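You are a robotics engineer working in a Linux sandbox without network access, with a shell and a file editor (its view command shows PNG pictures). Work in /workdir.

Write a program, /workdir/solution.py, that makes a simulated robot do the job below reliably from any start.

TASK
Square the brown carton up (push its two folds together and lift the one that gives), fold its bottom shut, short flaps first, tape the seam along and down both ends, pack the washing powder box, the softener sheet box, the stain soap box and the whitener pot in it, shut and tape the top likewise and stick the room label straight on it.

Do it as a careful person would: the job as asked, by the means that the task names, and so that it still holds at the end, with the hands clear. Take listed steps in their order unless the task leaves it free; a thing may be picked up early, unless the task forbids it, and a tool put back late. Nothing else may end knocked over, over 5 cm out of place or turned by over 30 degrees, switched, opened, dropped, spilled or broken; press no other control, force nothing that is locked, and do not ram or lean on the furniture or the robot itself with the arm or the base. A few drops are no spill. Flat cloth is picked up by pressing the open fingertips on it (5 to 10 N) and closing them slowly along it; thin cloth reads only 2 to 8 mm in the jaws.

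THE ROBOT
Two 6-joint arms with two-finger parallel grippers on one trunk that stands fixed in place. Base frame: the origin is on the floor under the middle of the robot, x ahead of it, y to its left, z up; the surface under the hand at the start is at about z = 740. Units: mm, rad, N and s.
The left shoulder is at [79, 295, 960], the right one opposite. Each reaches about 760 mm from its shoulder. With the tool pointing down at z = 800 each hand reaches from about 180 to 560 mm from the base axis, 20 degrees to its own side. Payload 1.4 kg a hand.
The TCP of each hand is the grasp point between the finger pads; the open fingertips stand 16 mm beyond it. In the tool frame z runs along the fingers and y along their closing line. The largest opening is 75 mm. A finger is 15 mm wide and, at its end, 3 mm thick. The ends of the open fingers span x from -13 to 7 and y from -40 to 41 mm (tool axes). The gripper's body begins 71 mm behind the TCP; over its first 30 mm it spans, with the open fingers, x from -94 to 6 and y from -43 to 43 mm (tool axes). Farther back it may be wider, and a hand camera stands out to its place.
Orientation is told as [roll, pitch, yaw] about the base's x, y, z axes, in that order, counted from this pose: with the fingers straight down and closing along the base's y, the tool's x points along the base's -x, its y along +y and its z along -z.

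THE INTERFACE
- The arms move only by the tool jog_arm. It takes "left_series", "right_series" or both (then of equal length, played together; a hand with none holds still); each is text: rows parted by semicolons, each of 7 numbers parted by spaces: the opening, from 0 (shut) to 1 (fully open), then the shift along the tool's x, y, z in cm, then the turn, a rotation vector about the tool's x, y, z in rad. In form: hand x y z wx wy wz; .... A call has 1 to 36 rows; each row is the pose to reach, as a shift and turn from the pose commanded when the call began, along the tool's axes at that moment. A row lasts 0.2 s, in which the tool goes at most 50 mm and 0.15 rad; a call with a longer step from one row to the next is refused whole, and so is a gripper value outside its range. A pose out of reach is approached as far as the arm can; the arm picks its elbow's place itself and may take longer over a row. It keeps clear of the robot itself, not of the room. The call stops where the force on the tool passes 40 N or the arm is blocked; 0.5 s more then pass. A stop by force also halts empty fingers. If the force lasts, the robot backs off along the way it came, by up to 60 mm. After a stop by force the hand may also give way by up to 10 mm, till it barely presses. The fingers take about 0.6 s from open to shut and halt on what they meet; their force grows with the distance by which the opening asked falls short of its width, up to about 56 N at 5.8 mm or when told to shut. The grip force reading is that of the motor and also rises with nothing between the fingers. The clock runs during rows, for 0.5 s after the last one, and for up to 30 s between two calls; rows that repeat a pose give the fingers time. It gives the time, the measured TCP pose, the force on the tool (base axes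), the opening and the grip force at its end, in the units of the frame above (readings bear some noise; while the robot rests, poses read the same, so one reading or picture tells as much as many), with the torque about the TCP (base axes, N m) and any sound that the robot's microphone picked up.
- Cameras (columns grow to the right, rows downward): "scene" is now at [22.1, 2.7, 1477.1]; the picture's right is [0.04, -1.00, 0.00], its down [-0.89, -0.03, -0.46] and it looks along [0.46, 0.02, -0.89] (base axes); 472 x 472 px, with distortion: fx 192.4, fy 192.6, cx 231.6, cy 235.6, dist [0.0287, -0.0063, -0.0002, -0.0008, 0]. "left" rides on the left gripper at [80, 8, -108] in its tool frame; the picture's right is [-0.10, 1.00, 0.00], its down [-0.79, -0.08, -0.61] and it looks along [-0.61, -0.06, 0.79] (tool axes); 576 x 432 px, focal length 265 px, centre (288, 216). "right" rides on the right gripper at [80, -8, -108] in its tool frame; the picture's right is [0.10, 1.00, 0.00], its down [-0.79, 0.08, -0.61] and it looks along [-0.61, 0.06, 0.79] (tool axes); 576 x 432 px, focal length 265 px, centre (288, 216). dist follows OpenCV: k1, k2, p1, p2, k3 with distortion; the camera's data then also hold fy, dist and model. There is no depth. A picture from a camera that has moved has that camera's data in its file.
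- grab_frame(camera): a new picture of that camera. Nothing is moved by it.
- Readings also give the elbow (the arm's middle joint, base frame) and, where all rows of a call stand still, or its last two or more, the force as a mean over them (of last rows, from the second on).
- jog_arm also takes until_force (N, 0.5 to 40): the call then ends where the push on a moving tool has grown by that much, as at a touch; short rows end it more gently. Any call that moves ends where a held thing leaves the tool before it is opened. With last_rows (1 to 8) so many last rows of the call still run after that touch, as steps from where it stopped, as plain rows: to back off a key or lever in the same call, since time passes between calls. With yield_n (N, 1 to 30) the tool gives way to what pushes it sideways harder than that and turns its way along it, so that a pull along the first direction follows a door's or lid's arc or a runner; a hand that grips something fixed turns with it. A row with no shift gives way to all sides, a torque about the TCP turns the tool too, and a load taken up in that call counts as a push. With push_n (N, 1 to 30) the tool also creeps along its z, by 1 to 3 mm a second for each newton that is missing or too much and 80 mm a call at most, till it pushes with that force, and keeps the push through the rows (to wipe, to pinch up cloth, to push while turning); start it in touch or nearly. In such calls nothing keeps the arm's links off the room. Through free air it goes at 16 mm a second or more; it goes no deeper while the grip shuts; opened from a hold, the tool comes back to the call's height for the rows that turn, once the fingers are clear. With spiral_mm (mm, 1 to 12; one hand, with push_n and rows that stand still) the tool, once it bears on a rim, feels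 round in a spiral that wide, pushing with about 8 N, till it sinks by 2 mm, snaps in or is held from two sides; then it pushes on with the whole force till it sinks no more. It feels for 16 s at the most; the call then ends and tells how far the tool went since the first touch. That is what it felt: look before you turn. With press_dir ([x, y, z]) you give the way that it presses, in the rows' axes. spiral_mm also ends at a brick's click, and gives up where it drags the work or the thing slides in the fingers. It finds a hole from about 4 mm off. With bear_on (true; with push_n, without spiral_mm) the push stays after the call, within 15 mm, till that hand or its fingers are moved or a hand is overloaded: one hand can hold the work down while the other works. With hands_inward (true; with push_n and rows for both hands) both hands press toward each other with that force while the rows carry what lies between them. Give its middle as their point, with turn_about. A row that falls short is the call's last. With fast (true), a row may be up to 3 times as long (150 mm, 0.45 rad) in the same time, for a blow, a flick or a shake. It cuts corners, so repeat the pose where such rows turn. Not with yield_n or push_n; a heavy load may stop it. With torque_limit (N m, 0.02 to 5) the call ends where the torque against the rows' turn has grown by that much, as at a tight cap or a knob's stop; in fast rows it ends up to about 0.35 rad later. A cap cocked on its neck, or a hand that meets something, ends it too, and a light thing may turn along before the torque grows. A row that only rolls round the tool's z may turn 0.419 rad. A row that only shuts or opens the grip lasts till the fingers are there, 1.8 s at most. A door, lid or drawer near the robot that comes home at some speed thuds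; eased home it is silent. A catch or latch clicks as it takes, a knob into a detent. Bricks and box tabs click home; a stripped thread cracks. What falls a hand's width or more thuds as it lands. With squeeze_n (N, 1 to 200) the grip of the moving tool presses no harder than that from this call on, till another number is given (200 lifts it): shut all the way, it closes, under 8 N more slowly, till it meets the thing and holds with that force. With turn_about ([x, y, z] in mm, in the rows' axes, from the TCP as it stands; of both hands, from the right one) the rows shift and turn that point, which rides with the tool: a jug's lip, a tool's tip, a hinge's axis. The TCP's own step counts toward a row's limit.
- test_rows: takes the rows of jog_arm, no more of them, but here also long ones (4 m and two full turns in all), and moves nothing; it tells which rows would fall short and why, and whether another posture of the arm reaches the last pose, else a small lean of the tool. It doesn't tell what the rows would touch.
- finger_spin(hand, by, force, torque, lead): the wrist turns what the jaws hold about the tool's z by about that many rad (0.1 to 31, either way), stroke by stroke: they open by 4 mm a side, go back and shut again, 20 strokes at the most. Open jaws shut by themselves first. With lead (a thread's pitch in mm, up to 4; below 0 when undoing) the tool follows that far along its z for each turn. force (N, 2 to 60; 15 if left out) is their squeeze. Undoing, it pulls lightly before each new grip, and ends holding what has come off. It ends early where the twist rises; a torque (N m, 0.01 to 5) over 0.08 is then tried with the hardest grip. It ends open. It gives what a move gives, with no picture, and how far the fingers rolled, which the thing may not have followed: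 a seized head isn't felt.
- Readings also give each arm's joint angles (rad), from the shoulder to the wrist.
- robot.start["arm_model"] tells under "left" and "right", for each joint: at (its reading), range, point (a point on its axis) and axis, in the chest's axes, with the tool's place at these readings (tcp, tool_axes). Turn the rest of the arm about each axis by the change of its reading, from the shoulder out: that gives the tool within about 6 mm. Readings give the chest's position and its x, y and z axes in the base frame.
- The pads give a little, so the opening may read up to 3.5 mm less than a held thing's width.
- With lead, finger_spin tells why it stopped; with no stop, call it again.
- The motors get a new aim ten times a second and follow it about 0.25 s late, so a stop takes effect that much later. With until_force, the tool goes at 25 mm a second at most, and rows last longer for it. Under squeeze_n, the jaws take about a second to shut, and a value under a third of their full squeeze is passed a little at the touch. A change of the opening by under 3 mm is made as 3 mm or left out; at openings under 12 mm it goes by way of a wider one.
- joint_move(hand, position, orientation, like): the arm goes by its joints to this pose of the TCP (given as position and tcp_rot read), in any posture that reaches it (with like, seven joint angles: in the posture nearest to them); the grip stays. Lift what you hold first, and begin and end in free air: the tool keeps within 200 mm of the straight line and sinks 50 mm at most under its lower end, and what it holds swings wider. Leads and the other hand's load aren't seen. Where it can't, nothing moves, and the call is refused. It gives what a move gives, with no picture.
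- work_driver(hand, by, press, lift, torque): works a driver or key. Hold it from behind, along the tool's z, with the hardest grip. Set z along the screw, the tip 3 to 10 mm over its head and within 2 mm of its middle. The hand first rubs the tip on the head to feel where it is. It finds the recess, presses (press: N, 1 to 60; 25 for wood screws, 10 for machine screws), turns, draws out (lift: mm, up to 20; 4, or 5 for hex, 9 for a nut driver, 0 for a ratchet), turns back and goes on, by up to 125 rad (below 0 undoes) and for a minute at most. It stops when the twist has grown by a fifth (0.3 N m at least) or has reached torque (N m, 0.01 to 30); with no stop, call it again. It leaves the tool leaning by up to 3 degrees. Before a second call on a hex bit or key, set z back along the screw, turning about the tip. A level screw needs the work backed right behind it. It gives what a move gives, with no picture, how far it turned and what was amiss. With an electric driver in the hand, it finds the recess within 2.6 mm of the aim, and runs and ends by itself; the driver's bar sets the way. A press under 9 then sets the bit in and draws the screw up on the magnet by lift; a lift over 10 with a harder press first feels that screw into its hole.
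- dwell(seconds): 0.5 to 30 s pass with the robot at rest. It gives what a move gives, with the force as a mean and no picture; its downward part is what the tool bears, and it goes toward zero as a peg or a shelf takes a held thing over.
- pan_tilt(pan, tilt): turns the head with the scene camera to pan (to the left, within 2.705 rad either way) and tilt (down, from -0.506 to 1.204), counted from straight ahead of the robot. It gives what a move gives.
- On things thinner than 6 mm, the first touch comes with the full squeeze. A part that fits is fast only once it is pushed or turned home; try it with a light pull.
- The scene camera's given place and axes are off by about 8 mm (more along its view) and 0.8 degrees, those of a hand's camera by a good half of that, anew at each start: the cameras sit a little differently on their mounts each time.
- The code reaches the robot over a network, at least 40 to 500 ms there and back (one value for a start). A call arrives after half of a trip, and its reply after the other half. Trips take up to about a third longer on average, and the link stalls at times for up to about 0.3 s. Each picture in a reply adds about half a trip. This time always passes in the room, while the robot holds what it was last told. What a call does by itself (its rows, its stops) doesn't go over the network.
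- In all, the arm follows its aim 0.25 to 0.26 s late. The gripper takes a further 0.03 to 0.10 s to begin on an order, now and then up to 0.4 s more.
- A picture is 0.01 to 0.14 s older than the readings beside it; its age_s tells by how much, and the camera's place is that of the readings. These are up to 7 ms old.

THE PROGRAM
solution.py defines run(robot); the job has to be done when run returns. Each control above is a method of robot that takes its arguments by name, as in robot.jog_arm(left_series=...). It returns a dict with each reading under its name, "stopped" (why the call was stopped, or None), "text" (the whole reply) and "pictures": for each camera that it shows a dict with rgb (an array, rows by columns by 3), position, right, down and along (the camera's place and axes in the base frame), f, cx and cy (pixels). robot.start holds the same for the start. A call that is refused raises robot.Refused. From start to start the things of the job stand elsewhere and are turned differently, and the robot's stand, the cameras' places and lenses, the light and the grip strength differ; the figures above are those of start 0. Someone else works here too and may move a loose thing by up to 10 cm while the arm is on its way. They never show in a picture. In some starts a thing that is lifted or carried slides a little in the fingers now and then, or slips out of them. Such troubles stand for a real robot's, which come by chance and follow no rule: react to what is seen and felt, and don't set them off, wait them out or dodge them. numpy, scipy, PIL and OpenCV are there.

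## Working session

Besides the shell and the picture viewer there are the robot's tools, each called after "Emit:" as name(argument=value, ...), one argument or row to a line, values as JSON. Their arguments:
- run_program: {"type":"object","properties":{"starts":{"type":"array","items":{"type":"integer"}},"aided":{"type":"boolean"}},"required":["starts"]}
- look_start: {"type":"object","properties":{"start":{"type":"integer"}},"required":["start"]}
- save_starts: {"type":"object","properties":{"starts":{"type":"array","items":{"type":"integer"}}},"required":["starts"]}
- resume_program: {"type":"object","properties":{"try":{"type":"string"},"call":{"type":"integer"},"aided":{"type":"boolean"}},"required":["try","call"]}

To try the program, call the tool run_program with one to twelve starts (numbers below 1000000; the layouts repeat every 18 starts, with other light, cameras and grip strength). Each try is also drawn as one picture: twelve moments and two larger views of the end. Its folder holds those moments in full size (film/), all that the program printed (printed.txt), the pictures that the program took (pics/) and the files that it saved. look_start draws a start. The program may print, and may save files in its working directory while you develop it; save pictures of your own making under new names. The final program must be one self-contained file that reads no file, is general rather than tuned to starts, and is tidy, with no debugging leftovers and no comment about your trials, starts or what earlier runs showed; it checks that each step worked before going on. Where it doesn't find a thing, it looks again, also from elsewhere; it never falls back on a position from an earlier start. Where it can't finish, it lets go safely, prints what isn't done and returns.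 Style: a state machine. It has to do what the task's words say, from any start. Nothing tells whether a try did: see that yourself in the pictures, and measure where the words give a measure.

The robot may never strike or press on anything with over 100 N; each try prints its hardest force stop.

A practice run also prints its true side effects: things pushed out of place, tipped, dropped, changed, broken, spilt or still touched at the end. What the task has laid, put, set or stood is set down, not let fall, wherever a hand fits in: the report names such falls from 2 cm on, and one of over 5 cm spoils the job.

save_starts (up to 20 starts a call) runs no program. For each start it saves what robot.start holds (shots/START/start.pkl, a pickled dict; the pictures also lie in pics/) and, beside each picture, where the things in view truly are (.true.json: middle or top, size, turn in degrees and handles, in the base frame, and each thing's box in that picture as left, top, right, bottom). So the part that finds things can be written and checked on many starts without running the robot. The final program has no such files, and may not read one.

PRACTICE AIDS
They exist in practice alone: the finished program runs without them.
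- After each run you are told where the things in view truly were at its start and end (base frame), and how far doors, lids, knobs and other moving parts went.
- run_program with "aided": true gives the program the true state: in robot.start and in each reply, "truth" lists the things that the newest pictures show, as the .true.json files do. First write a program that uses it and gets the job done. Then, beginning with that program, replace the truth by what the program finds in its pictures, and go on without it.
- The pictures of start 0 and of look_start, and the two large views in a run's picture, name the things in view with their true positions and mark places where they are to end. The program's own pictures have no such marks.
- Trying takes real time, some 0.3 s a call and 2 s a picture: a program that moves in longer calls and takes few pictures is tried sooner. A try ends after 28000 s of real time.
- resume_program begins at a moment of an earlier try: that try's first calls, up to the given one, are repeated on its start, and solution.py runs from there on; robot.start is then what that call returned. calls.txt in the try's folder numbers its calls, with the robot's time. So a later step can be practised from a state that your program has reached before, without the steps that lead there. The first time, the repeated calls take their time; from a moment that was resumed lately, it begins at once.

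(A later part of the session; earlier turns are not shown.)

```bash
cd /workdir && ls src dev && cat src/a_core.py
```

```text
dev:
__pycache__
build.py
col.py
dry.py
dry2.py
exp.py
fit.py
gun.py
harness.py
lib.py
lib0.py
mont.py
prog.py
st.py
stubs.py
vis.py

src:
a_core.py
b_see.py
c_rig.py
d_job.py
z_run.py
"""Square, fold, tape, pack, shut, tape and label a carton with two arms.

Lengths are in mm, forces in N, joint angles in rad and all other angles in degrees.
"""
import copy
import itertools
from collections import Counter
from dataclasses import dataclass, field, replace

import cv2
import numpy as np
from scipy.ndimage import gaussian_filter1d, map_coordinates


class Trouble(Exception):
    """A step did not do what it should."""


# ---------------------------------------------------------------- geometry

def vec(*values):
    return np.array(values, float)


def unit(v):
    return np.asarray(v, float) / np.linalg.norm(v)


def norm(v):
    return float(np.linalg.norm(v))


def ramp(value, start, end):
    """0 up to start, 1 from end on, linear between."""
    return min(1.0, max(0.0, (value - start) / (end - start)))


def wrap(degrees, period=360):
    return (degrees + period / 2) % period - period / 2


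def cos(degrees):
    return np.cos(np.radians(degrees))


def sin(degrees):
    return np.sin(np.radians(degrees))


def heading(v):
    return float(np.degrees(np.arctan2(v[1], v[0])))


def rx(a):
    c, s = cos(a), sin(a)
    return np.array([[1, 0, 0], [0, c, -s], [0, s, c]])


def ry(a):
    c, s = cos(a), sin(a)
    return np.array([[c, 0, s], [0, 1, 0], [-s, 0, c]])


def rz(a):
    c, s = cos(a), sin(a)
    return np.array([[c, -s, 0], [s, c, 0], [0, 0, 1]])


def from_rotvec(w):
    return cv2.Rodrigues(np.asarray(w, float))[0]


def to_rotvec(R):
    return cv2.Rodrigues(np.ascontiguousarray(R))[0].ravel()


def frame(z, x):
    """Axes with the given z and an x as near to the given one as can be."""
    z = unit(z)
    x = unit(x - z * (x @ z))
    return np.column_stack([x, np.cross(z, x), z])


def grid(*axes):
    return np.array(list(itertools.product(*axes)), float)


EX, EY, UP = np.eye(3)
LEVEL = np.eye(3)
DOWN = np.diag([-1.0, 1.0, -1.0])
TABLE = 740.0


def tool(roll=0, pitch=0, yaw=0):
    return rz(yaw) @ ry(pitch) @ rx(roll) @ DOWN


def pointing(azimuth, dip, roll=0):
    """Tool axes with the fingers towards azimuth and dip below level; roll 0 has the camera below."""
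    return rz(azimuth) @ ry(dip - 90) @ DOWN @ rz(roll)


# ---------------------------------------------------------------- arms

JOINT_LOW = vec(-2.58, -1.535, 0.035, -1.535, 0.035, -2.059)
JOINT_HIGH = vec(3.019, 2.059, 3.054, 1.535, 3.106, 2.059)
STIFFNESS = vec(80, 80, 80, 11, 11, 11)
FRICTION = vec(7, 17, 18, 18, 17, 19) / 1000
PLAY = vec(3, 1, 0, 0, 2, 2.7) / 1000
UPPER_ARM, FOREARM, FOREARM_RISE, WRIST_DROP = 264, 245, 60, 74
WRIST_TO_TCP = vec(44, 0, 166.3)
TIP = vec(0, 0, 16)
OPEN, CLOSED, PINCH = 75.0, 1.5, 0.0


def finger(gap, side=1):
    """The end of one finger's pad in the tool frame."""
    return vec(0, side * gap / 2, 16)


def chain(side, q):
    """The joints' places and axes, the TCP and the tool's axes at joint angles q."""
    a = np.degrees(q)
    swing = rz(-side * a[0])
    base = vec(60, 300 * side, 960)
    shoulder = base + 20 * swing[:, 0]
    elbow = shoulder + swing @ ry(a[1]) @ vec(0, 0, UPPER_ARM)
    fore = elbow + swing @ ry(a[1] + a[2] - 90) @ vec(FOREARM, 0, FOREARM_RISE)
    link = swing @ ry(a[1] + a[2] + a[3] - 180)
    wrist = fore - WRIST_DROP * link[:, 2]
    hand = link @ rx(side * (a[4] - 90))
    R = hand @ rz(side * a[5]) @ DOWN
    places = np.array([base, shoulder, elbow, fore, wrist, wrist])
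    axes = np.array([-side * UP, swing[:, 1], swing[:, 1], swing[:, 1], side * link[:, 0], side * hand[:, 2]])
    return places, axes, wrist + R @ WRIST_TO_TCP, R


def joints_for(side, p, R):
    """Joint angles for a tool pose, and how far they stay from their limits."""
    wrist = p - R @ WRIST_TO_TCP - vec(60, 300 * side, 960)
    swing = heading(wrist)
    local = rz(-swing) @ R
    tilt = np.arcsin(np.clip(local[1, 2], -1, 1))
    pitch = np.arctan2(-local[0, 2], -local[2, 2])
    rest = (ry(np.degrees(pitch)) @ rx(np.degrees(tilt))).T @ local @ DOWN
    out = np.hypot(wrist[0], wrist[1]) - 20 + WRIST_DROP * np.sin(pitch)
    up = wrist[2] + WRIST_DROP * np.cos(pitch)
    span, lower = np.hypot(out, up), np.hypot(FOREARM, FOREARM_RISE)
    bend = np.arccos(np.clip((span ** 2 - UPPER_ARM ** 2 - lower ** 2) / (2 * UPPER_ARM * lower), -1, 1))
    shoulder = np.arctan2(out, up) - np.arctan2(lower * np.sin(bend), UPPER_ARM + lower * np.cos(bend))
    elbow = bend - np.arctan2(FOREARM, FOREARM_RISE)
    q = vec(-side * np.radians(swing), shoulder, elbow + np.pi / 2, pitch - shoulder - elbow + np.pi / 2,
            side * tilt + np.pi / 2, side * np.arctan2(rest[1, 0], rest[0, 0]))
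    return q, min((q - JOINT_LOW).min(), (JOINT_HIGH - q).min(), (UPPER_ARM + lower - span) / 60)


@dataclass
class Aim:
    """A pose of the TCP, an opening (None keeps it) and the force and torque that the hand exerts."""
    p: np.ndarray
    R: np.ndarray
    gap: float = None
    load: np.ndarray = field(default_factory=lambda: np.zeros(6))

    def at(self, point):
        return self.p + self.R @ point

    def shifted(self, by, **changes):
        return replace(self, p=self.p + by, **changes)

    def slack(self, **changes):
        return replace(self, load=np.zeros(6), **changes)

    def towards(self, other, t):
        R = self.R @ from_rotvec(to_rotvec(self.R.T @ other.R) * t)
        return Aim(self.p + (other.p - self.p) * t, R, other.gap, self.load + (other.load - self.load) * t)


def put(place, R, gap=None, force=(0, 0, 0), point=TIP):
    """The aim that has a point of the tool at a place, pushing there with a force."""
    lever = R @ point
    return Aim(place - lever, R, gap, np.r_[force, np.cross(lever / 1000, force)])


class Arm:
    """One arm: its calibration, and the commands that make its soft joints go where they should."""

    def __init__(self, name, side, reading):
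        self.name, self.side = name, side
        self.offset, self.mount = np.zeros(6), np.zeros(6)
        self.friction = FRICTION.copy()
        self.way = np.zeros(6)
        self.weight, self.weight_at = 0.0, np.zeros(3)
        self.carried = np.zeros((0, 3))
        self.read(reading)
        self.start_afresh(self.width)

    def read(self, reading):
        self.q = np.delete(reading[self.name + '_joint angles'], 2)
        self.told = vec(*reading[self.name + '_position']), vec(*reading[self.name + '_tcp_rot'])
        self.width = reading[self.name + '_grip_width']
        self.force = vec(*reading[self.name + '_wrist_force'])

    def start_afresh(self, gap):
        """Take the pose that is read as the one that is commanded."""
        self.sent = self.told[0], tool(*np.degrees(self.told[1]))
        self.aim = replace(self.now(), gap=gap)
        self.turned_at = self.q + self.offset

    def now(self):
        _, _, p, R = chain(self.side, self.q + self.offset - PLAY * self.way)
        return Aim(p, R, self.width)

    def command(self, aim):
        """The pose to ask for so that the hand truly gets to the aim, against load and friction."""
        q = joints_for(self.side, aim.p, aim.R)[0]
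        places, axes, _, _ = chain(self.side, q)
        moments = (np.cross(aim.p - places, aim.load[:3]) / 1000 + aim.load[3:]
                   + np.cross(aim.at(self.weight_at) - places, self.weight * UP) / 1000)
        q = q + (axes * moments).sum(1) / STIFFNESS
        gone = q - self.turned_at
        moved = (gone * self.way > 0) | (np.abs(gone) > 0.003)
        self.way = np.where(moved, np.sign(gone), self.way)
        self.turned_at = np.where(moved, q, self.turned_at)
        q = q - self.offset + (0.9 * self.friction + PLAY) * self.way
        return chain(self.side, np.clip(q, JOINT_LOW + 0.005, JOINT_HIGH - 0.005))[2:]

    def camera(self):
        return vec(80, 8 * self.side, -108)

    def hand_parts(self, aim):
        """Convex sets of points that enclose the fingers, the body, the wrist and the camera."""
        half = (self.width if aim.gap is None else aim.gap) / 2
        parts = [FINGER * (1, s, 1) + (0, s * half, 0) for s in (1, -1)]
        parts += [BODY, WRIST, CAMERA_BOX + self.camera()]
        if len(self.carried):
            parts.append(self.carried)
        return [aim.p + part @ aim.R.T for part in parts]

    def link_balls(self, aim):
        q = joints_for(self.side, aim.p, aim.R)[0]
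        places = chain(self.side, q)[0]
        return np.vstack([np.column_stack([np.linspace(places[i], places[i + 1], 7), np.full(7, radius)])
                          for i, radius in ((1, 42), (2, 36), (3, 36))])

    def balls(self, aim):
        """The arm as balls: x, y, z and radius. The part at the shoulder is left out."""
        hand = np.vstack(self.hand_parts(aim))
        return np.vstack([self.link_balls(aim)[3:], np.column_stack([hand, np.zeros(len(hand))])])

    def room(self, aim, blocks):
        """How freely the arm holds an aim: the least of its clearances and joint margins, in mm."""
        balls = self.balls(aim)
        gaps = [(block.distance(balls[:, :3]) - balls[:, 3]).min() for block in blocks]
        return min([150 * joints_for(self.side, aim.p, aim.R)[1]] + gaps)


FINGER = np.array([(x, y, z) for z in (16, 5, -12, -30, -55, -71) for k in [min(1, (16 - z) / 71)]
                   for x in (7, -3 - 27 * k, -13 - 52 * k) for y in (0, 3 + 22 * k)])
BODY = grid((-94, -44, 6), (-43, 0, 43), (-101, -86, -71))
WRIST = np.array([(-44 + 33 * cos(a), 33 * sin(a), z) for a in range(0, 360, 45) for z in (-120, -145, -170, -195)])
CAMERA_BOX = np.vstack([grid((-15, 15), (-15, 15), (-28, 0)) @ ry(-38).T, [(-25, 0, -10), (-50, 0, -17)]])


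@dataclass
class Block:
    """A box that the arms keep away from."""
    centre: np.ndarray
    R: np.ndarray
    half: np.ndarray

    @staticmethod
    def between(low, high):
        low, high = vec(*low), vec(*high)
        return Block((low + high) / 2, LEVEL, (high - low) / 2)

    def distance(self, points):
        d = np.abs((points - self.centre) @ self.R) - self.half
        return np.linalg.norm(np.maximum(d, 0), axis=1) + np.minimum(d.max(1), 0)


PLATFORM = Block.between((-300, -430, 600), (152, 430, 892))
MAST = Block.between((-85, -35, 890), (5, 35, 1600))
TABLE_TOP = Block.between((0, -900, 600), (1200, 900, TABLE))
LOW_THINGS = Block.between((0, -900, 600), (1200, 900, TABLE + 75))


def ball_gap(a, b):
    return (np.linalg.norm(a[:, None, :3] - b[None, :, :3], axis=2) - a[:, None, 3] - b[None, :, 3]).min()
```

```bash
cd /workdir && cat src/b_see.py src/c_rig.py
```

```text
# ---------------------------------------------------------------- pictures

# Colours are log(red / green) and log(blue / green), counted from the table's grey.
BROWN, RED, ORANGE = (0.21, -0.28), (0.78, -0.06), (0.56, -0.51)
BLUE, PINK, YELLOW, GREEN = (-0.4, 0.5), (0.45, 0.25), (0.17, -1.3), (-0.75, -0.52)
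CARD_FACE = 'lit card'


class View:
    """A picture with its camera; hidden marks the pixels in which the robot sees itself."""

    def __init__(self, picture):
        self.rgb = picture['rgb'].astype(np.float32)
        self.position = vec(*picture['position'])
        self.axes = np.column_stack([picture['right'], picture['down'], picture['along']])
        self.focal = vec(picture['f'], picture.get('fy', picture['f']))
        self.middle = vec(picture['cx'], picture['cy'])
        self.dist = vec(*picture.get('dist', np.zeros(5)))
        self.hidden = np.zeros(self.rgb.shape[:2], np.uint8)
        self.white = np.full(3, 150.0)
        self.shares = {}

    def posed(self, position, axes):
        view = copy.copy(self)
        view.position, view.axes = position, axes
        return view

    def nudged(self, by):
        """With the camera shifted (mm) and turned (mrad) along its own axes."""
        return self.posed(self.position + self.axes @ by[:3], self.axes @ from_rotvec(by[3:] / 1000))

    def depth(self, points):
        return (points - self.position) @ self.axes[:, 2]

    def project(self, points):
        local = (np.atleast_2d(points) - self.position) @ self.axes
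        x, y = (local[:, :2] / np.maximum(local[:, 2:], 5)).T
        if self.dist.any():
            k1, k2, p1, p2, _ = self.dist
            r2 = np.minimum(x * x + y * y, 4)
            gain = 1 + k1 * r2 + k2 * r2 * r2
            x, y = (x * gain + 2 * p1 * x * y + p2 * (r2 + 2 * x * x),
                    y * gain + p1 * (r2 + 2 * y * y) + 2 * p2 * x * y)
        return self.middle + self.focal * np.column_stack([x, y])

    def on_level(self, pixels, z):
        """Where the rays through these pixels meet the height z."""
        flat = ((np.atleast_2d(pixels) - self.middle) / self.focal).reshape(-1, 1, 2)
        flat = cv2.undistortPoints(flat, np.eye(3), self.dist).reshape(-1, 2)
        rays = np.column_stack([flat, np.ones(len(flat))]) @ self.axes.T
        return self.position + rays * (z - self.position[2]) / np.minimum(rays[:, 2:], -1e-3)

    def paint(self, faces):
        mask = np.zeros(self.hidden.shape, np.uint8)
        for face in faces:
            cv2.fillConvexPoly(mask, np.round(self.project(face) * 8).astype(np.int32), 1, shift=3)
        return mask

    def hide(self, solids, margin):
        for points in solids:
            points = points[self.depth(points) > 15]
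            if len(points) > 2:
                cv2.fillConvexPoly(self.hidden, cv2.convexHull(self.project(points).astype(np.int32)), 1)
        self.hidden = cv2.dilate(self.hidden, np.ones((2 * margin + 1,) * 2, np.uint8))

    def sample(self, image, pixels, outside=0.0):
        return map_coordinates(image, [pixels[..., 1], pixels[..., 0]], order=1, cval=outside, output=np.float32)

    def sees(self, points):
        return (self.sample(self.hidden, self.project(points), 1) < 0.01) & (self.depth(points) > 15)

    def table_colours(self):
        points = grid(range(230, 700, 10), range(-450, 450, 10), [TABLE])
        pixels = self.project(points[self.sees(points)]).astype(int)
        return self.rgb[pixels[:, 1], pixels[:, 0]]

    def chroma(self):
        logs = np.log(self.rgb / self.white.astype(np.float32) + 0.05)
        return logs[..., ::2] - logs[..., 1:2]

    def brightness(self):
        return (self.rgb / self.white.astype(np.float32)).mean(2)

    def share(self, colour):
        """How much of a colour each pixel has, from 0 to about 1."""
        if colour not in self.shares:
            if colour == CARD_FACE:
                share = self.share(BROWN) * np.minimum(self.brightness(), 1)
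            else:
                chroma, strength = self.chroma(), norm(colour)
                along = chroma @ vec(*colour) / strength
                across = np.abs(chroma @ vec(-colour[1], colour[0])) / strength
                share = np.clip(along / strength, 0, 1) * np.clip(2 - across / (0.04 + 0.25 * np.abs(along)), 0, 1)
                if colour == BROWN:
                    share *= np.clip(6.5 - 3 * along / strength, 0, 1)
            self.shares[colour] = share.astype(np.float32)
        return self.shares[colour]

    def patches(self, colour, z, least):
        """The patches of a colour that cover at least so many mm2 at height z, as points on that level."""
        mask = ((self.share(colour) > 0.6) & (self.hidden == 0)).astype(np.uint8)
        count, labels, stats, _ = cv2.connectedComponentsWithStats(mask, connectivity=4)
        found = []
        for label in np.nonzero(stats[1:, cv2.CC_STAT_AREA] >= 12)[0] + 1:
            points = self.on_level(np.argwhere(labels == label)[:, ::-1].astype(float), z)
            middle = points.mean(0)
            area = cv2.contourArea(cv2.convexHull(points[:, :2].astype(np.float32)))
            if area >= least and 120 < middle[0] < 800 and abs(middle[1]) < 650:
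                found.append((area, points))
        return [points for _, points in sorted(found, key=lambda item: -item[0])]


def table_grey(views):
    """The colour that the bare table has in these pictures of one camera."""
    colours = np.vstack([view.table_colours() for view in views])
    colours = colours[(colours.mean(1) > 80) & (colours.mean(1) < 225)]
    chroma = np.log(colours[:, ::2] + 1) - np.log(colours[:, 1:2] + 1)
    centre = vec(-0.06, 0.03)
    for radius in (0.2, 0.15, 0.08, 0.05, 0.04):
        near = np.linalg.norm(chroma - centre, axis=1) < radius
        centre = chroma[near].mean(0)
    return np.median(colours[near], axis=0)


class Edges:
    """Points on the outline of some faces, each paired with the nearest edge of a colour in the picture."""

    def __init__(self, view, faces, colour, reach):
        corners = view.project(np.vstack(faces))
        spots, first = [], 0
        for face in faces:
            for i in range(len(face)):
                a, b = first + i, first + (i + 1) % len(face)
                count = int(np.clip(norm(corners[b] - corners[a]) / 6, 1, 20))
                spots += [(a, b, (k + 0.5) / count) for k in range(count)]
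            first += len(face)
        a, b, t = np.array(spots).T
        self.a, self.b, self.t = a.astype(int), b.astype(int), t[:, None]
        pixels = self.pixels(view, faces)
        normal = (corners[self.b] - corners[self.a])[:, ::-1] * (1, -1)
        normal /= np.linalg.norm(normal, axis=1, keepdims=True) + 1e-9
        painted = view.paint(faces)
        ahead, behind = (view.sample(painted, pixels + s * normal, 1) for s in (2, -2))
        normal *= np.sign(behind - ahead)[:, None]
        keep = (np.minimum(ahead, behind) < 0.05) & (np.maximum(ahead, behind) > 0.5)
        keep &= view.sample(view.hidden, pixels, 1) < 0.01
        self.expected = int(keep.sum())

        steps = np.arange(-reach - 2, reach + 2.1, 0.5)
        lines = pixels[:, None] + steps[:, None] * normal[:, None]
        fall = -2 * gaussian_filter1d(view.sample(view.share(colour), lines), 2, axis=1, order=1)
        fall[view.sample(view.hidden, lines + 2 * normal[:, None], 1) > 0.01] = 0
        best = 3 + (fall * np.exp(-0.5 * (steps / reach) ** 2))[:, 3:-3].argmax(1)
        before, peak, after = (fall[np.arange(len(best)), best + k] for k in (-1, 0, 1))
        keep &= (peak > 0.07) & (peak >= before) & (peak >= after) & (before * after > 0)
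        offset = steps[best] + 0.25 * (before - after) / np.minimum(before - 2 * peak + after, -1e-9)
        self.a, self.b, self.t, self.normal = self.a[keep], self.b[keep], self.t[keep], normal[keep]
        self.found = (pixels + offset[:, None] * normal)[keep]

    def pixels(self, view, faces):
        corners = np.vstack(faces)
        return view.project(corners[self.a] * (1 - self.t) + corners[self.b] * self.t)

    def misses(self, view, faces):
        return ((self.pixels(view, faces) - self.found) * self.normal).sum(1)


@dataclass
class Fit:
    x: np.ndarray
    matched: int
    expected: int

    def good(self, share=0.6, least=25):
        return self.matched >= max(least, share * self.expected)


def fit_outlines(scene, guess, spread, reaches, also=None):
    """Fit parameters x so that the outlines of scene(x), a list of (view, faces, colour), lie on the edges seen.

    spread is how far x may be from the guess, reaches are the search widths (px) of the rounds, and also(x)
    may give further misses.
    """
    guess, spread = np.asarray(guess, float), np.asarray(spread, float)
    x = guess.copy()
    for reach in reaches:
        edges = [Edges(*item, reach) for item in scene(x)]

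        def misses(values):
            parts = [e.misses(view, faces) for e, (view, faces, _) in zip(edges, scene(values))]
            return np.concatenate(parts + ([also(values)] if also else []))

        now = misses(x)
        slopes = np.column_stack([(misses(x + step) - now) * 100 for step in np.diag(spread) / 100])
        step, noise = np.zeros(len(x)), max(1.2, reach / 4)
        for _ in range(6):
            weights = 1 / (1 + ((now + slopes @ step) / noise) ** 2) / noise ** 2
            step = -np.linalg.solve(slopes.T @ (weights[:, None] * slopes) + np.eye(len(x)),
                                    slopes.T @ (weights * now) + (x - guess) / spread)
        x = x + step * spread
    return Fit(x, int((np.abs(misses(x)) < 1.6).sum()), sum(e.expected for e in edges))


def best_overlap(scene, candidates):
    """The candidate whose faces cover most of their colour and least else."""
    def gain(x):
        total = 0.0
        for view, faces, colour in scene(x):
            inside = (view.paint(faces) > view.hidden)
            total += (view.share(colour)[inside] - 0.5).sum() / view.focal[0] ** 2
        return total
    return max(candidates, key=gain)


def fingertips(views):
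    """The pixels of the two open fingertips, which stay dark in all pictures of one hand's camera."""
    brightest = np.max([view.rgb.mean(2) for view in views], axis=0)
    tips = []
    for left in (175, 321):
        window = brightest[150:225, left:left + 80]
        dark = window < (np.percentile(window, 70) + np.percentile(window, 4)) / 2
        labels = cv2.connectedComponents(dark.astype(np.uint8))[1]
        rows, columns = np.nonzero(labels == np.bincount(labels[-1], dark[-1]).argmax())
        tips.append((left + columns[rows <= rows.min() + 3].mean(), 150 + rows.min()))
    return np.array(tips)


# ---------------------------------------------------------------- shapes

LONG, SHORT, HEIGHT, FLAP, CARD = 220.0, 150.0, 96.0, 75.0, 3.3
NEAR, FAR, RIGHT, LEFT = range(4)


def placed(faces, origin, R):
    return [origin + face @ R.T for face in faces]


def strip(half, y0, z0, y1, z1):
    return np.array([(-half, y0, z0), (half, y0, z0), (half, y1, z1), (-half, y1, z1)])


FLAT_TOP = [strip(120, 182.5, 7.5, 36, 12.5), strip(123.5, 36, 12.5, -184, 12.5)]


def flat_faces(x, y, yaw):
    """The upper side of the flat carton; its short wall lies on the left."""
    return placed(FLAT_TOP, vec(x, y, TABLE), rz(yaw))


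@dataclass
class Carton:
    """The opened carton: x runs along its long walls, z along the tube, and the flaps count from straight."""
    centre: np.ndarray
    R: np.ndarray
    corner: float = 90.0
    upper: tuple = (0, 0, 0, 0)
    lower: tuple = (0, 0, 0, 0)

    @property
    def yaw(self):
        return heading(self.R[:, 0])

    def at(self, x, y, z):
        return self.centre + self.R @ vec(x, y, z)

    def wall(self, index):
        """The middle of a wall, its outward normal and its half length along it, in the carton's axes."""
        along = vec(sin(self.corner), cos(self.corner), 0)
        sign = 1 if index in (FAR, LEFT) else -1
        if index in (NEAR, FAR):
            return sign * along * LONG / 2, sign * EX, EY * SHORT / 2
        return sign * EY * SHORT / 2, sign * np.cross(UP, along), along * LONG / 2

    def faces(self):
        faces = []
        for index in range(4):
            middle, normal, half = self.wall(index)
            rise = UP * HEIGHT / 2
            middle = middle + normal * CARD / 2
            faces.append(np.array([middle - half - rise, middle + half - rise, middle + half + rise,
                                   middle - half + rise]))
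            for sign, angle in ((1, self.upper[index]), (-1, self.lower[index])):
                hinge = middle + sign * (rise + UP * CARD * sin(angle) * (index in (RIGHT, LEFT)))
                end = hinge + FLAP * (sign * UP * cos(angle) - normal * sin(angle))
                faces.append(np.array([hinge - half, hinge + half, end + half, end - half]))
        return placed(faces, self.centre, self.R)

    def panels(self):
        blocks = []
        for a, b, _, d in self.faces():
            R = np.column_stack([unit(b - a), unit(d - a), unit(np.cross(b - a, d - a))])
            blocks.append(Block((b + d) / 2, R, vec(norm(b - a) / 2, norm(d - a) / 2, 1)))
        return blocks

    def bulk(self):
        points = (np.vstack(self.faces()) - self.centre) @ self.R
        low, high = points.min(0), points.max(0)
        return Block(self.centre + self.R @ (low + high) / 2, self.R, (high - low) / 2)

    def flap_point(self, index, inward, up, along=0):
        """A point given from the middle of an upper flap's hinge; along counts to the left or ahead."""
        middle, normal, half = self.wall(index)
        return self.at(*(middle - normal * (inward + CARD / 2) + UP * (HEIGHT / 2 + up) + unit(half) * along))

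    def flap_push(self, index, inward, up):
        """The direction that turns an upper flap shut at that point."""
        return self.R @ unit(-self.wall(index)[1] * up - UP * max(inward, 0))


# ---------------------------------------------------------------- the robot

ROW_SHIFT, ROW_TURN, ROWS_PER_CALL = 48.0, 0.145, 36
HEAD_TILT = 1.1


class Rig:
    """Moves both arms in true coordinates and takes pictures with the true camera poses."""

    def __init__(self, robot):
        self.robot = robot
        self.left, self.right = Arm('left', 1, robot.start), Arm('right', -1, robot.start)
        self.arms = {'left': self.left, 'right': self.right}
        self.scene_error = np.zeros(6)
        self.whites = {}
        self.fixed = [PLATFORM, MAST]
        self.heard = []
        self.unsure = set()

    def call(self, control, **arguments):
        try:
            reply = getattr(self.robot, control)(**arguments)
        except self.robot.Refused as refusal:
            raise Trouble(f'{control} was refused: {refusal}')
        if 'left_position' in reply:
            for arm in self.arms.values():
                arm.read(reply)
        self.heard += [line for line in reply['text'].split('\n') if line.startswith('heard')]
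        return reply

    def wait(self, seconds):
        self.call('dwell', seconds=seconds)

    def move(self, pace=40, rows=1, hold=1, **aims):
        """Go straight from aim to aim, by at most pace mm a row and in at least so many rows for each."""
        aims = {name: way if isinstance(way, list) else [way] for name, way in aims.items()}
        last = {name: self.arms[name].aim for name in aims}
        steps = []
        for targets in zip(*aims.values()):
            targets = {name: replace(aim, gap=last[name].gap) if aim.gap is None else aim
                       for name, aim in zip(aims, targets)}
            count = max([rows] + [int(np.ceil(max(norm(aim.p - last[name].p) / pace,
                                                  norm(to_rotvec(last[name].R.T @ aim.R)) / 0.12)))
                                  for name, aim in targets.items()])
            steps += [{name: last[name].towards(aim, (k + 1) / count) for name, aim in targets.items()}
                      for k in range(count)]
            last = targets
        self.play(steps + steps[-1:] * hold)

    def play(self, steps):
        """Send steps, each a dict of aims, as rows."""
        for step in steps:
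            for name, aim in step.items():
                if joints_for(self.arms[name].side, aim.p, aim.R)[1] < -0.12:
                    raise Trouble(f'the {name} hand cannot reach {np.round(aim.p)}')
        for _ in range(8):
            steps = self.send(steps)
            if not steps:
                return
        raise Trouble('the arms keep stopping')

    def send(self, steps):
        """Play steps and give back those that are left after a harmless stop."""
        arms = [self.arms[name] for name in steps[0]]
        rows, last = [], [Aim(*arm.sent) for arm in arms]
        for index, step in enumerate(steps):
            poses = [Aim(*arm.command(step[arm.name]), step[arm.name].gap) for arm in arms]
            count = int(max(max(norm(b.p - a.p) / ROW_SHIFT, norm(to_rotvec(a.R.T @ b.R)) / ROW_TURN)
                            for a, b in zip(last, poses))) + 1
            rows += [(index, [a.towards(b, (k + 1) / count) for a, b in zip(last, poses)]) for k in range(count)]
            last = poses
        for first in range(0, len(rows), ROWS_PER_CALL):
            part = rows[first:first + ROWS_PER_CALL]
            series = {}
            for i, arm in enumerate(arms):
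                p, R = arm.sent
                series[arm.name + '_series'] = '; '.join(
                    ' '.join(f'{value:.5f}' for value in (min(1, poses[i].gap / OPEN), *((poses[i].p - p) @ R / 10),
                                                          *to_rotvec(R.T @ poses[i].R))) for _, poses in part)
            reply = self.call('jog_arm', **series)
            for arm, pose in zip(arms, part[-1][1]):
                arm.sent, arm.aim = (pose.p, pose.R), steps[part[-1][0]][arm.name]
            if 'out of reach' in reply['text']:
                self.unsure.update(arm.name for arm in arms)
            if reply['stopped']:
                for arm in arms:
                    arm.start_afresh(arm.aim.gap)
                    self.unsure.add(arm.name)
                if 'left the tool' not in reply['text']:
                    raise Trouble(f'the arm was stopped: {reply["stopped"]}')
                row = int(reply['text'].split('stopped in row ')[1].split()[0].strip(':;,'))
                return steps[part[min(row, len(part)) - 1][0]:]
        return []

    def follow(self, point=TIP, rows=2, repeats=0, gain=0.6, limit=30, **aims):
        """Go through aims one call each, making up for the distance by which a point of each hand lags."""
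        extra = {name: np.zeros(3) for name in aims}
        stations = list(zip(*aims.values()))
        for index, targets in enumerate(stations + stations[-1:] * repeats):
            self.move(rows=rows, hold=0, **{name: aim.shifted(extra[name]) for name, aim in zip(aims, targets)})
            worst = 0
            for name, aim in zip(aims, targets):
                lag = aim.at(point) - self.arms[name].now().at(point)
                extra[name] = np.clip(extra[name] + gain * lag, -limit, limit)
                worst = max(worst, norm(lag))
            if index >= len(stations) - 1 and worst < 3:
                break

    def resync(self, arm):
        """Make sure which pose the robot takes as commanded."""
        self.call('joint_move', hand=arm.name, position=arm.told[0].tolist(), orientation=arm.told[1].tolist(),
                  like=np.insert(arm.q, 2, 0).tolist())
        self.unsure.discard(arm.name)

    def route(self, arm, stations, count):
        """Aims along straight lines in joint angles."""
        angles = np.array([joints_for(arm.side, aim.p, aim.R)[0] for aim in stations])
        way = np.r_[0, np.cumsum(np.abs(np.diff(angles, axis=0) * (2.5, 2.5, 2, 1, 1, 1)).max(1) + 1e-6)]
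        count = count or max(2, int(way[-1] / 0.11) + 1)
        return [Aim(*chain(arm.side, vec(*(np.interp(s, way, column) for column in angles.T)))[2:], stations[-1].gap)
                for s in np.linspace(0, way[-1], count + 1)[1:]]

    def plan(self, goals, blocks):
        """Routes that keep clear of the blocks and of the other arm, and by how much they fall short of that."""
        blocks = self.fixed + blocks
        starts = {name: arm.aim.slack() for name, arm in self.arms.items()}

        def rooms(step):
            poses = {**starts, **step}
            apart = ball_gap(*(self.arms[name].balls(poses[name]) for name in poses))
            return [apart] + [self.arms[name].room(aim, blocks) for name, aim in step.items()]

        needed = np.minimum(25, np.minimum(rooms({name: starts[name] for name in goals}), rooms(goals)) - 4)
        best = None
        for rise, fall, aside in ((0, 0, 0), (70, 0, 0), (0, 70, 0), (70, 70, 0), (60, 60, 110), (140, 140, 0),
                                  (120, 120, 200), (0, 120, 200), (120, 0, 200)):
            stations = {}
            for name, goal in goals.items():
                out = EY * self.arms[name].side * aside
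                stations[name] = [starts[name], starts[name].shifted(UP * rise + out * (rise > 0)),
                                  goal.shifted(UP * fall + out * (fall > 0)), goal]
            count = max(len(self.route(self.arms[name], way, 0)) for name, way in stations.items())
            routes = {name: self.route(self.arms[name], way, count) for name, way in stations.items()}
            spare = min((rooms(dict(zip(routes, step))) - needed).min() for step in zip(*routes.values()))
            if best is None or spare > best[0]:
                best = spare, routes
            if spare >= 0:
                break
        return best

    def travel(self, blocks, **goals):
        """Bring hands through free air to their goals."""
        for name in self.unsure & set(goals):
            arm = self.arms[name]
            arm.start_afresh(arm.aim.gap)
            self.resync(arm)
        spare, routes = self.plan(goals, blocks)
        if spare < -12 and len(goals) > 1:
            for name in sorted(goals, key=lambda n: -self.plan({n: goals[n]}, blocks)[0]):
                self.travel(blocks, **{name: goals[name]})
        elif spare < -20:
            raise Trouble(f'no free way for the {list(goals)[0]} hand')
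        else:
            self.move(pace=45, **routes)

    def snap(self, camera):
        """A picture as the robot gives it, with the robot's own parts marked."""
        view = View(self.call('grab_frame', camera=camera)['pictures'][camera])
        if camera == 'scene':
            seen = view.nudged(self.scene_error)
        else:
            arm = self.arms[camera]
            _, _, p, R = chain(arm.side, arm.q)
            view.angles = arm.q - PLAY * arm.way
            view.mounted = (view.position - p) @ R, R.T @ view.axes
            seen = self.hand_view(arm, view, arm.offset, arm.mount)
        solids = [grid(np.linspace(-100, 150, 6), np.linspace(-425, 425, 30), (860, 890))]
        for arm in self.arms.values():
            now = arm.now()
            solids += arm.hand_parts(now)[:4 if arm.name == camera else 5]
            for link in arm.link_balls(now).reshape(3, 7, 4)[:0 if arm.name == camera else 3]:
                solids.append((link[:, None, :3] + link[:, None, 3:] * grid(*[(-0.8, 0.8)] * 3)).reshape(-1, 3))
        seen.hide(solids, 2 if camera == 'scene' else 6)
        seen.white = self.whites.get(camera, seen.white)
        return seen

    @staticmethod
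    def hand_view(arm, view, offset, mount):
        _, _, p, R = chain(arm.side, view.angles + offset)
        return view.posed(p + R @ view.mounted[0], R @ view.mounted[1]).nudged(mount)

    @staticmethod
    def looking(arm, target, R, distance, angle=17):
        """The aim that shows a target to the hand's camera, clear of the fingers."""
        return put(target, R, OPEN, point=arm.camera() + distance * vec(-sin(angle), 0, cos(angle)))

    def parked(self, name):
        side = self.arms[name].side
        return Aim(vec(230, 480 * side, 1000), tool(0, 0, 40 * side))
```

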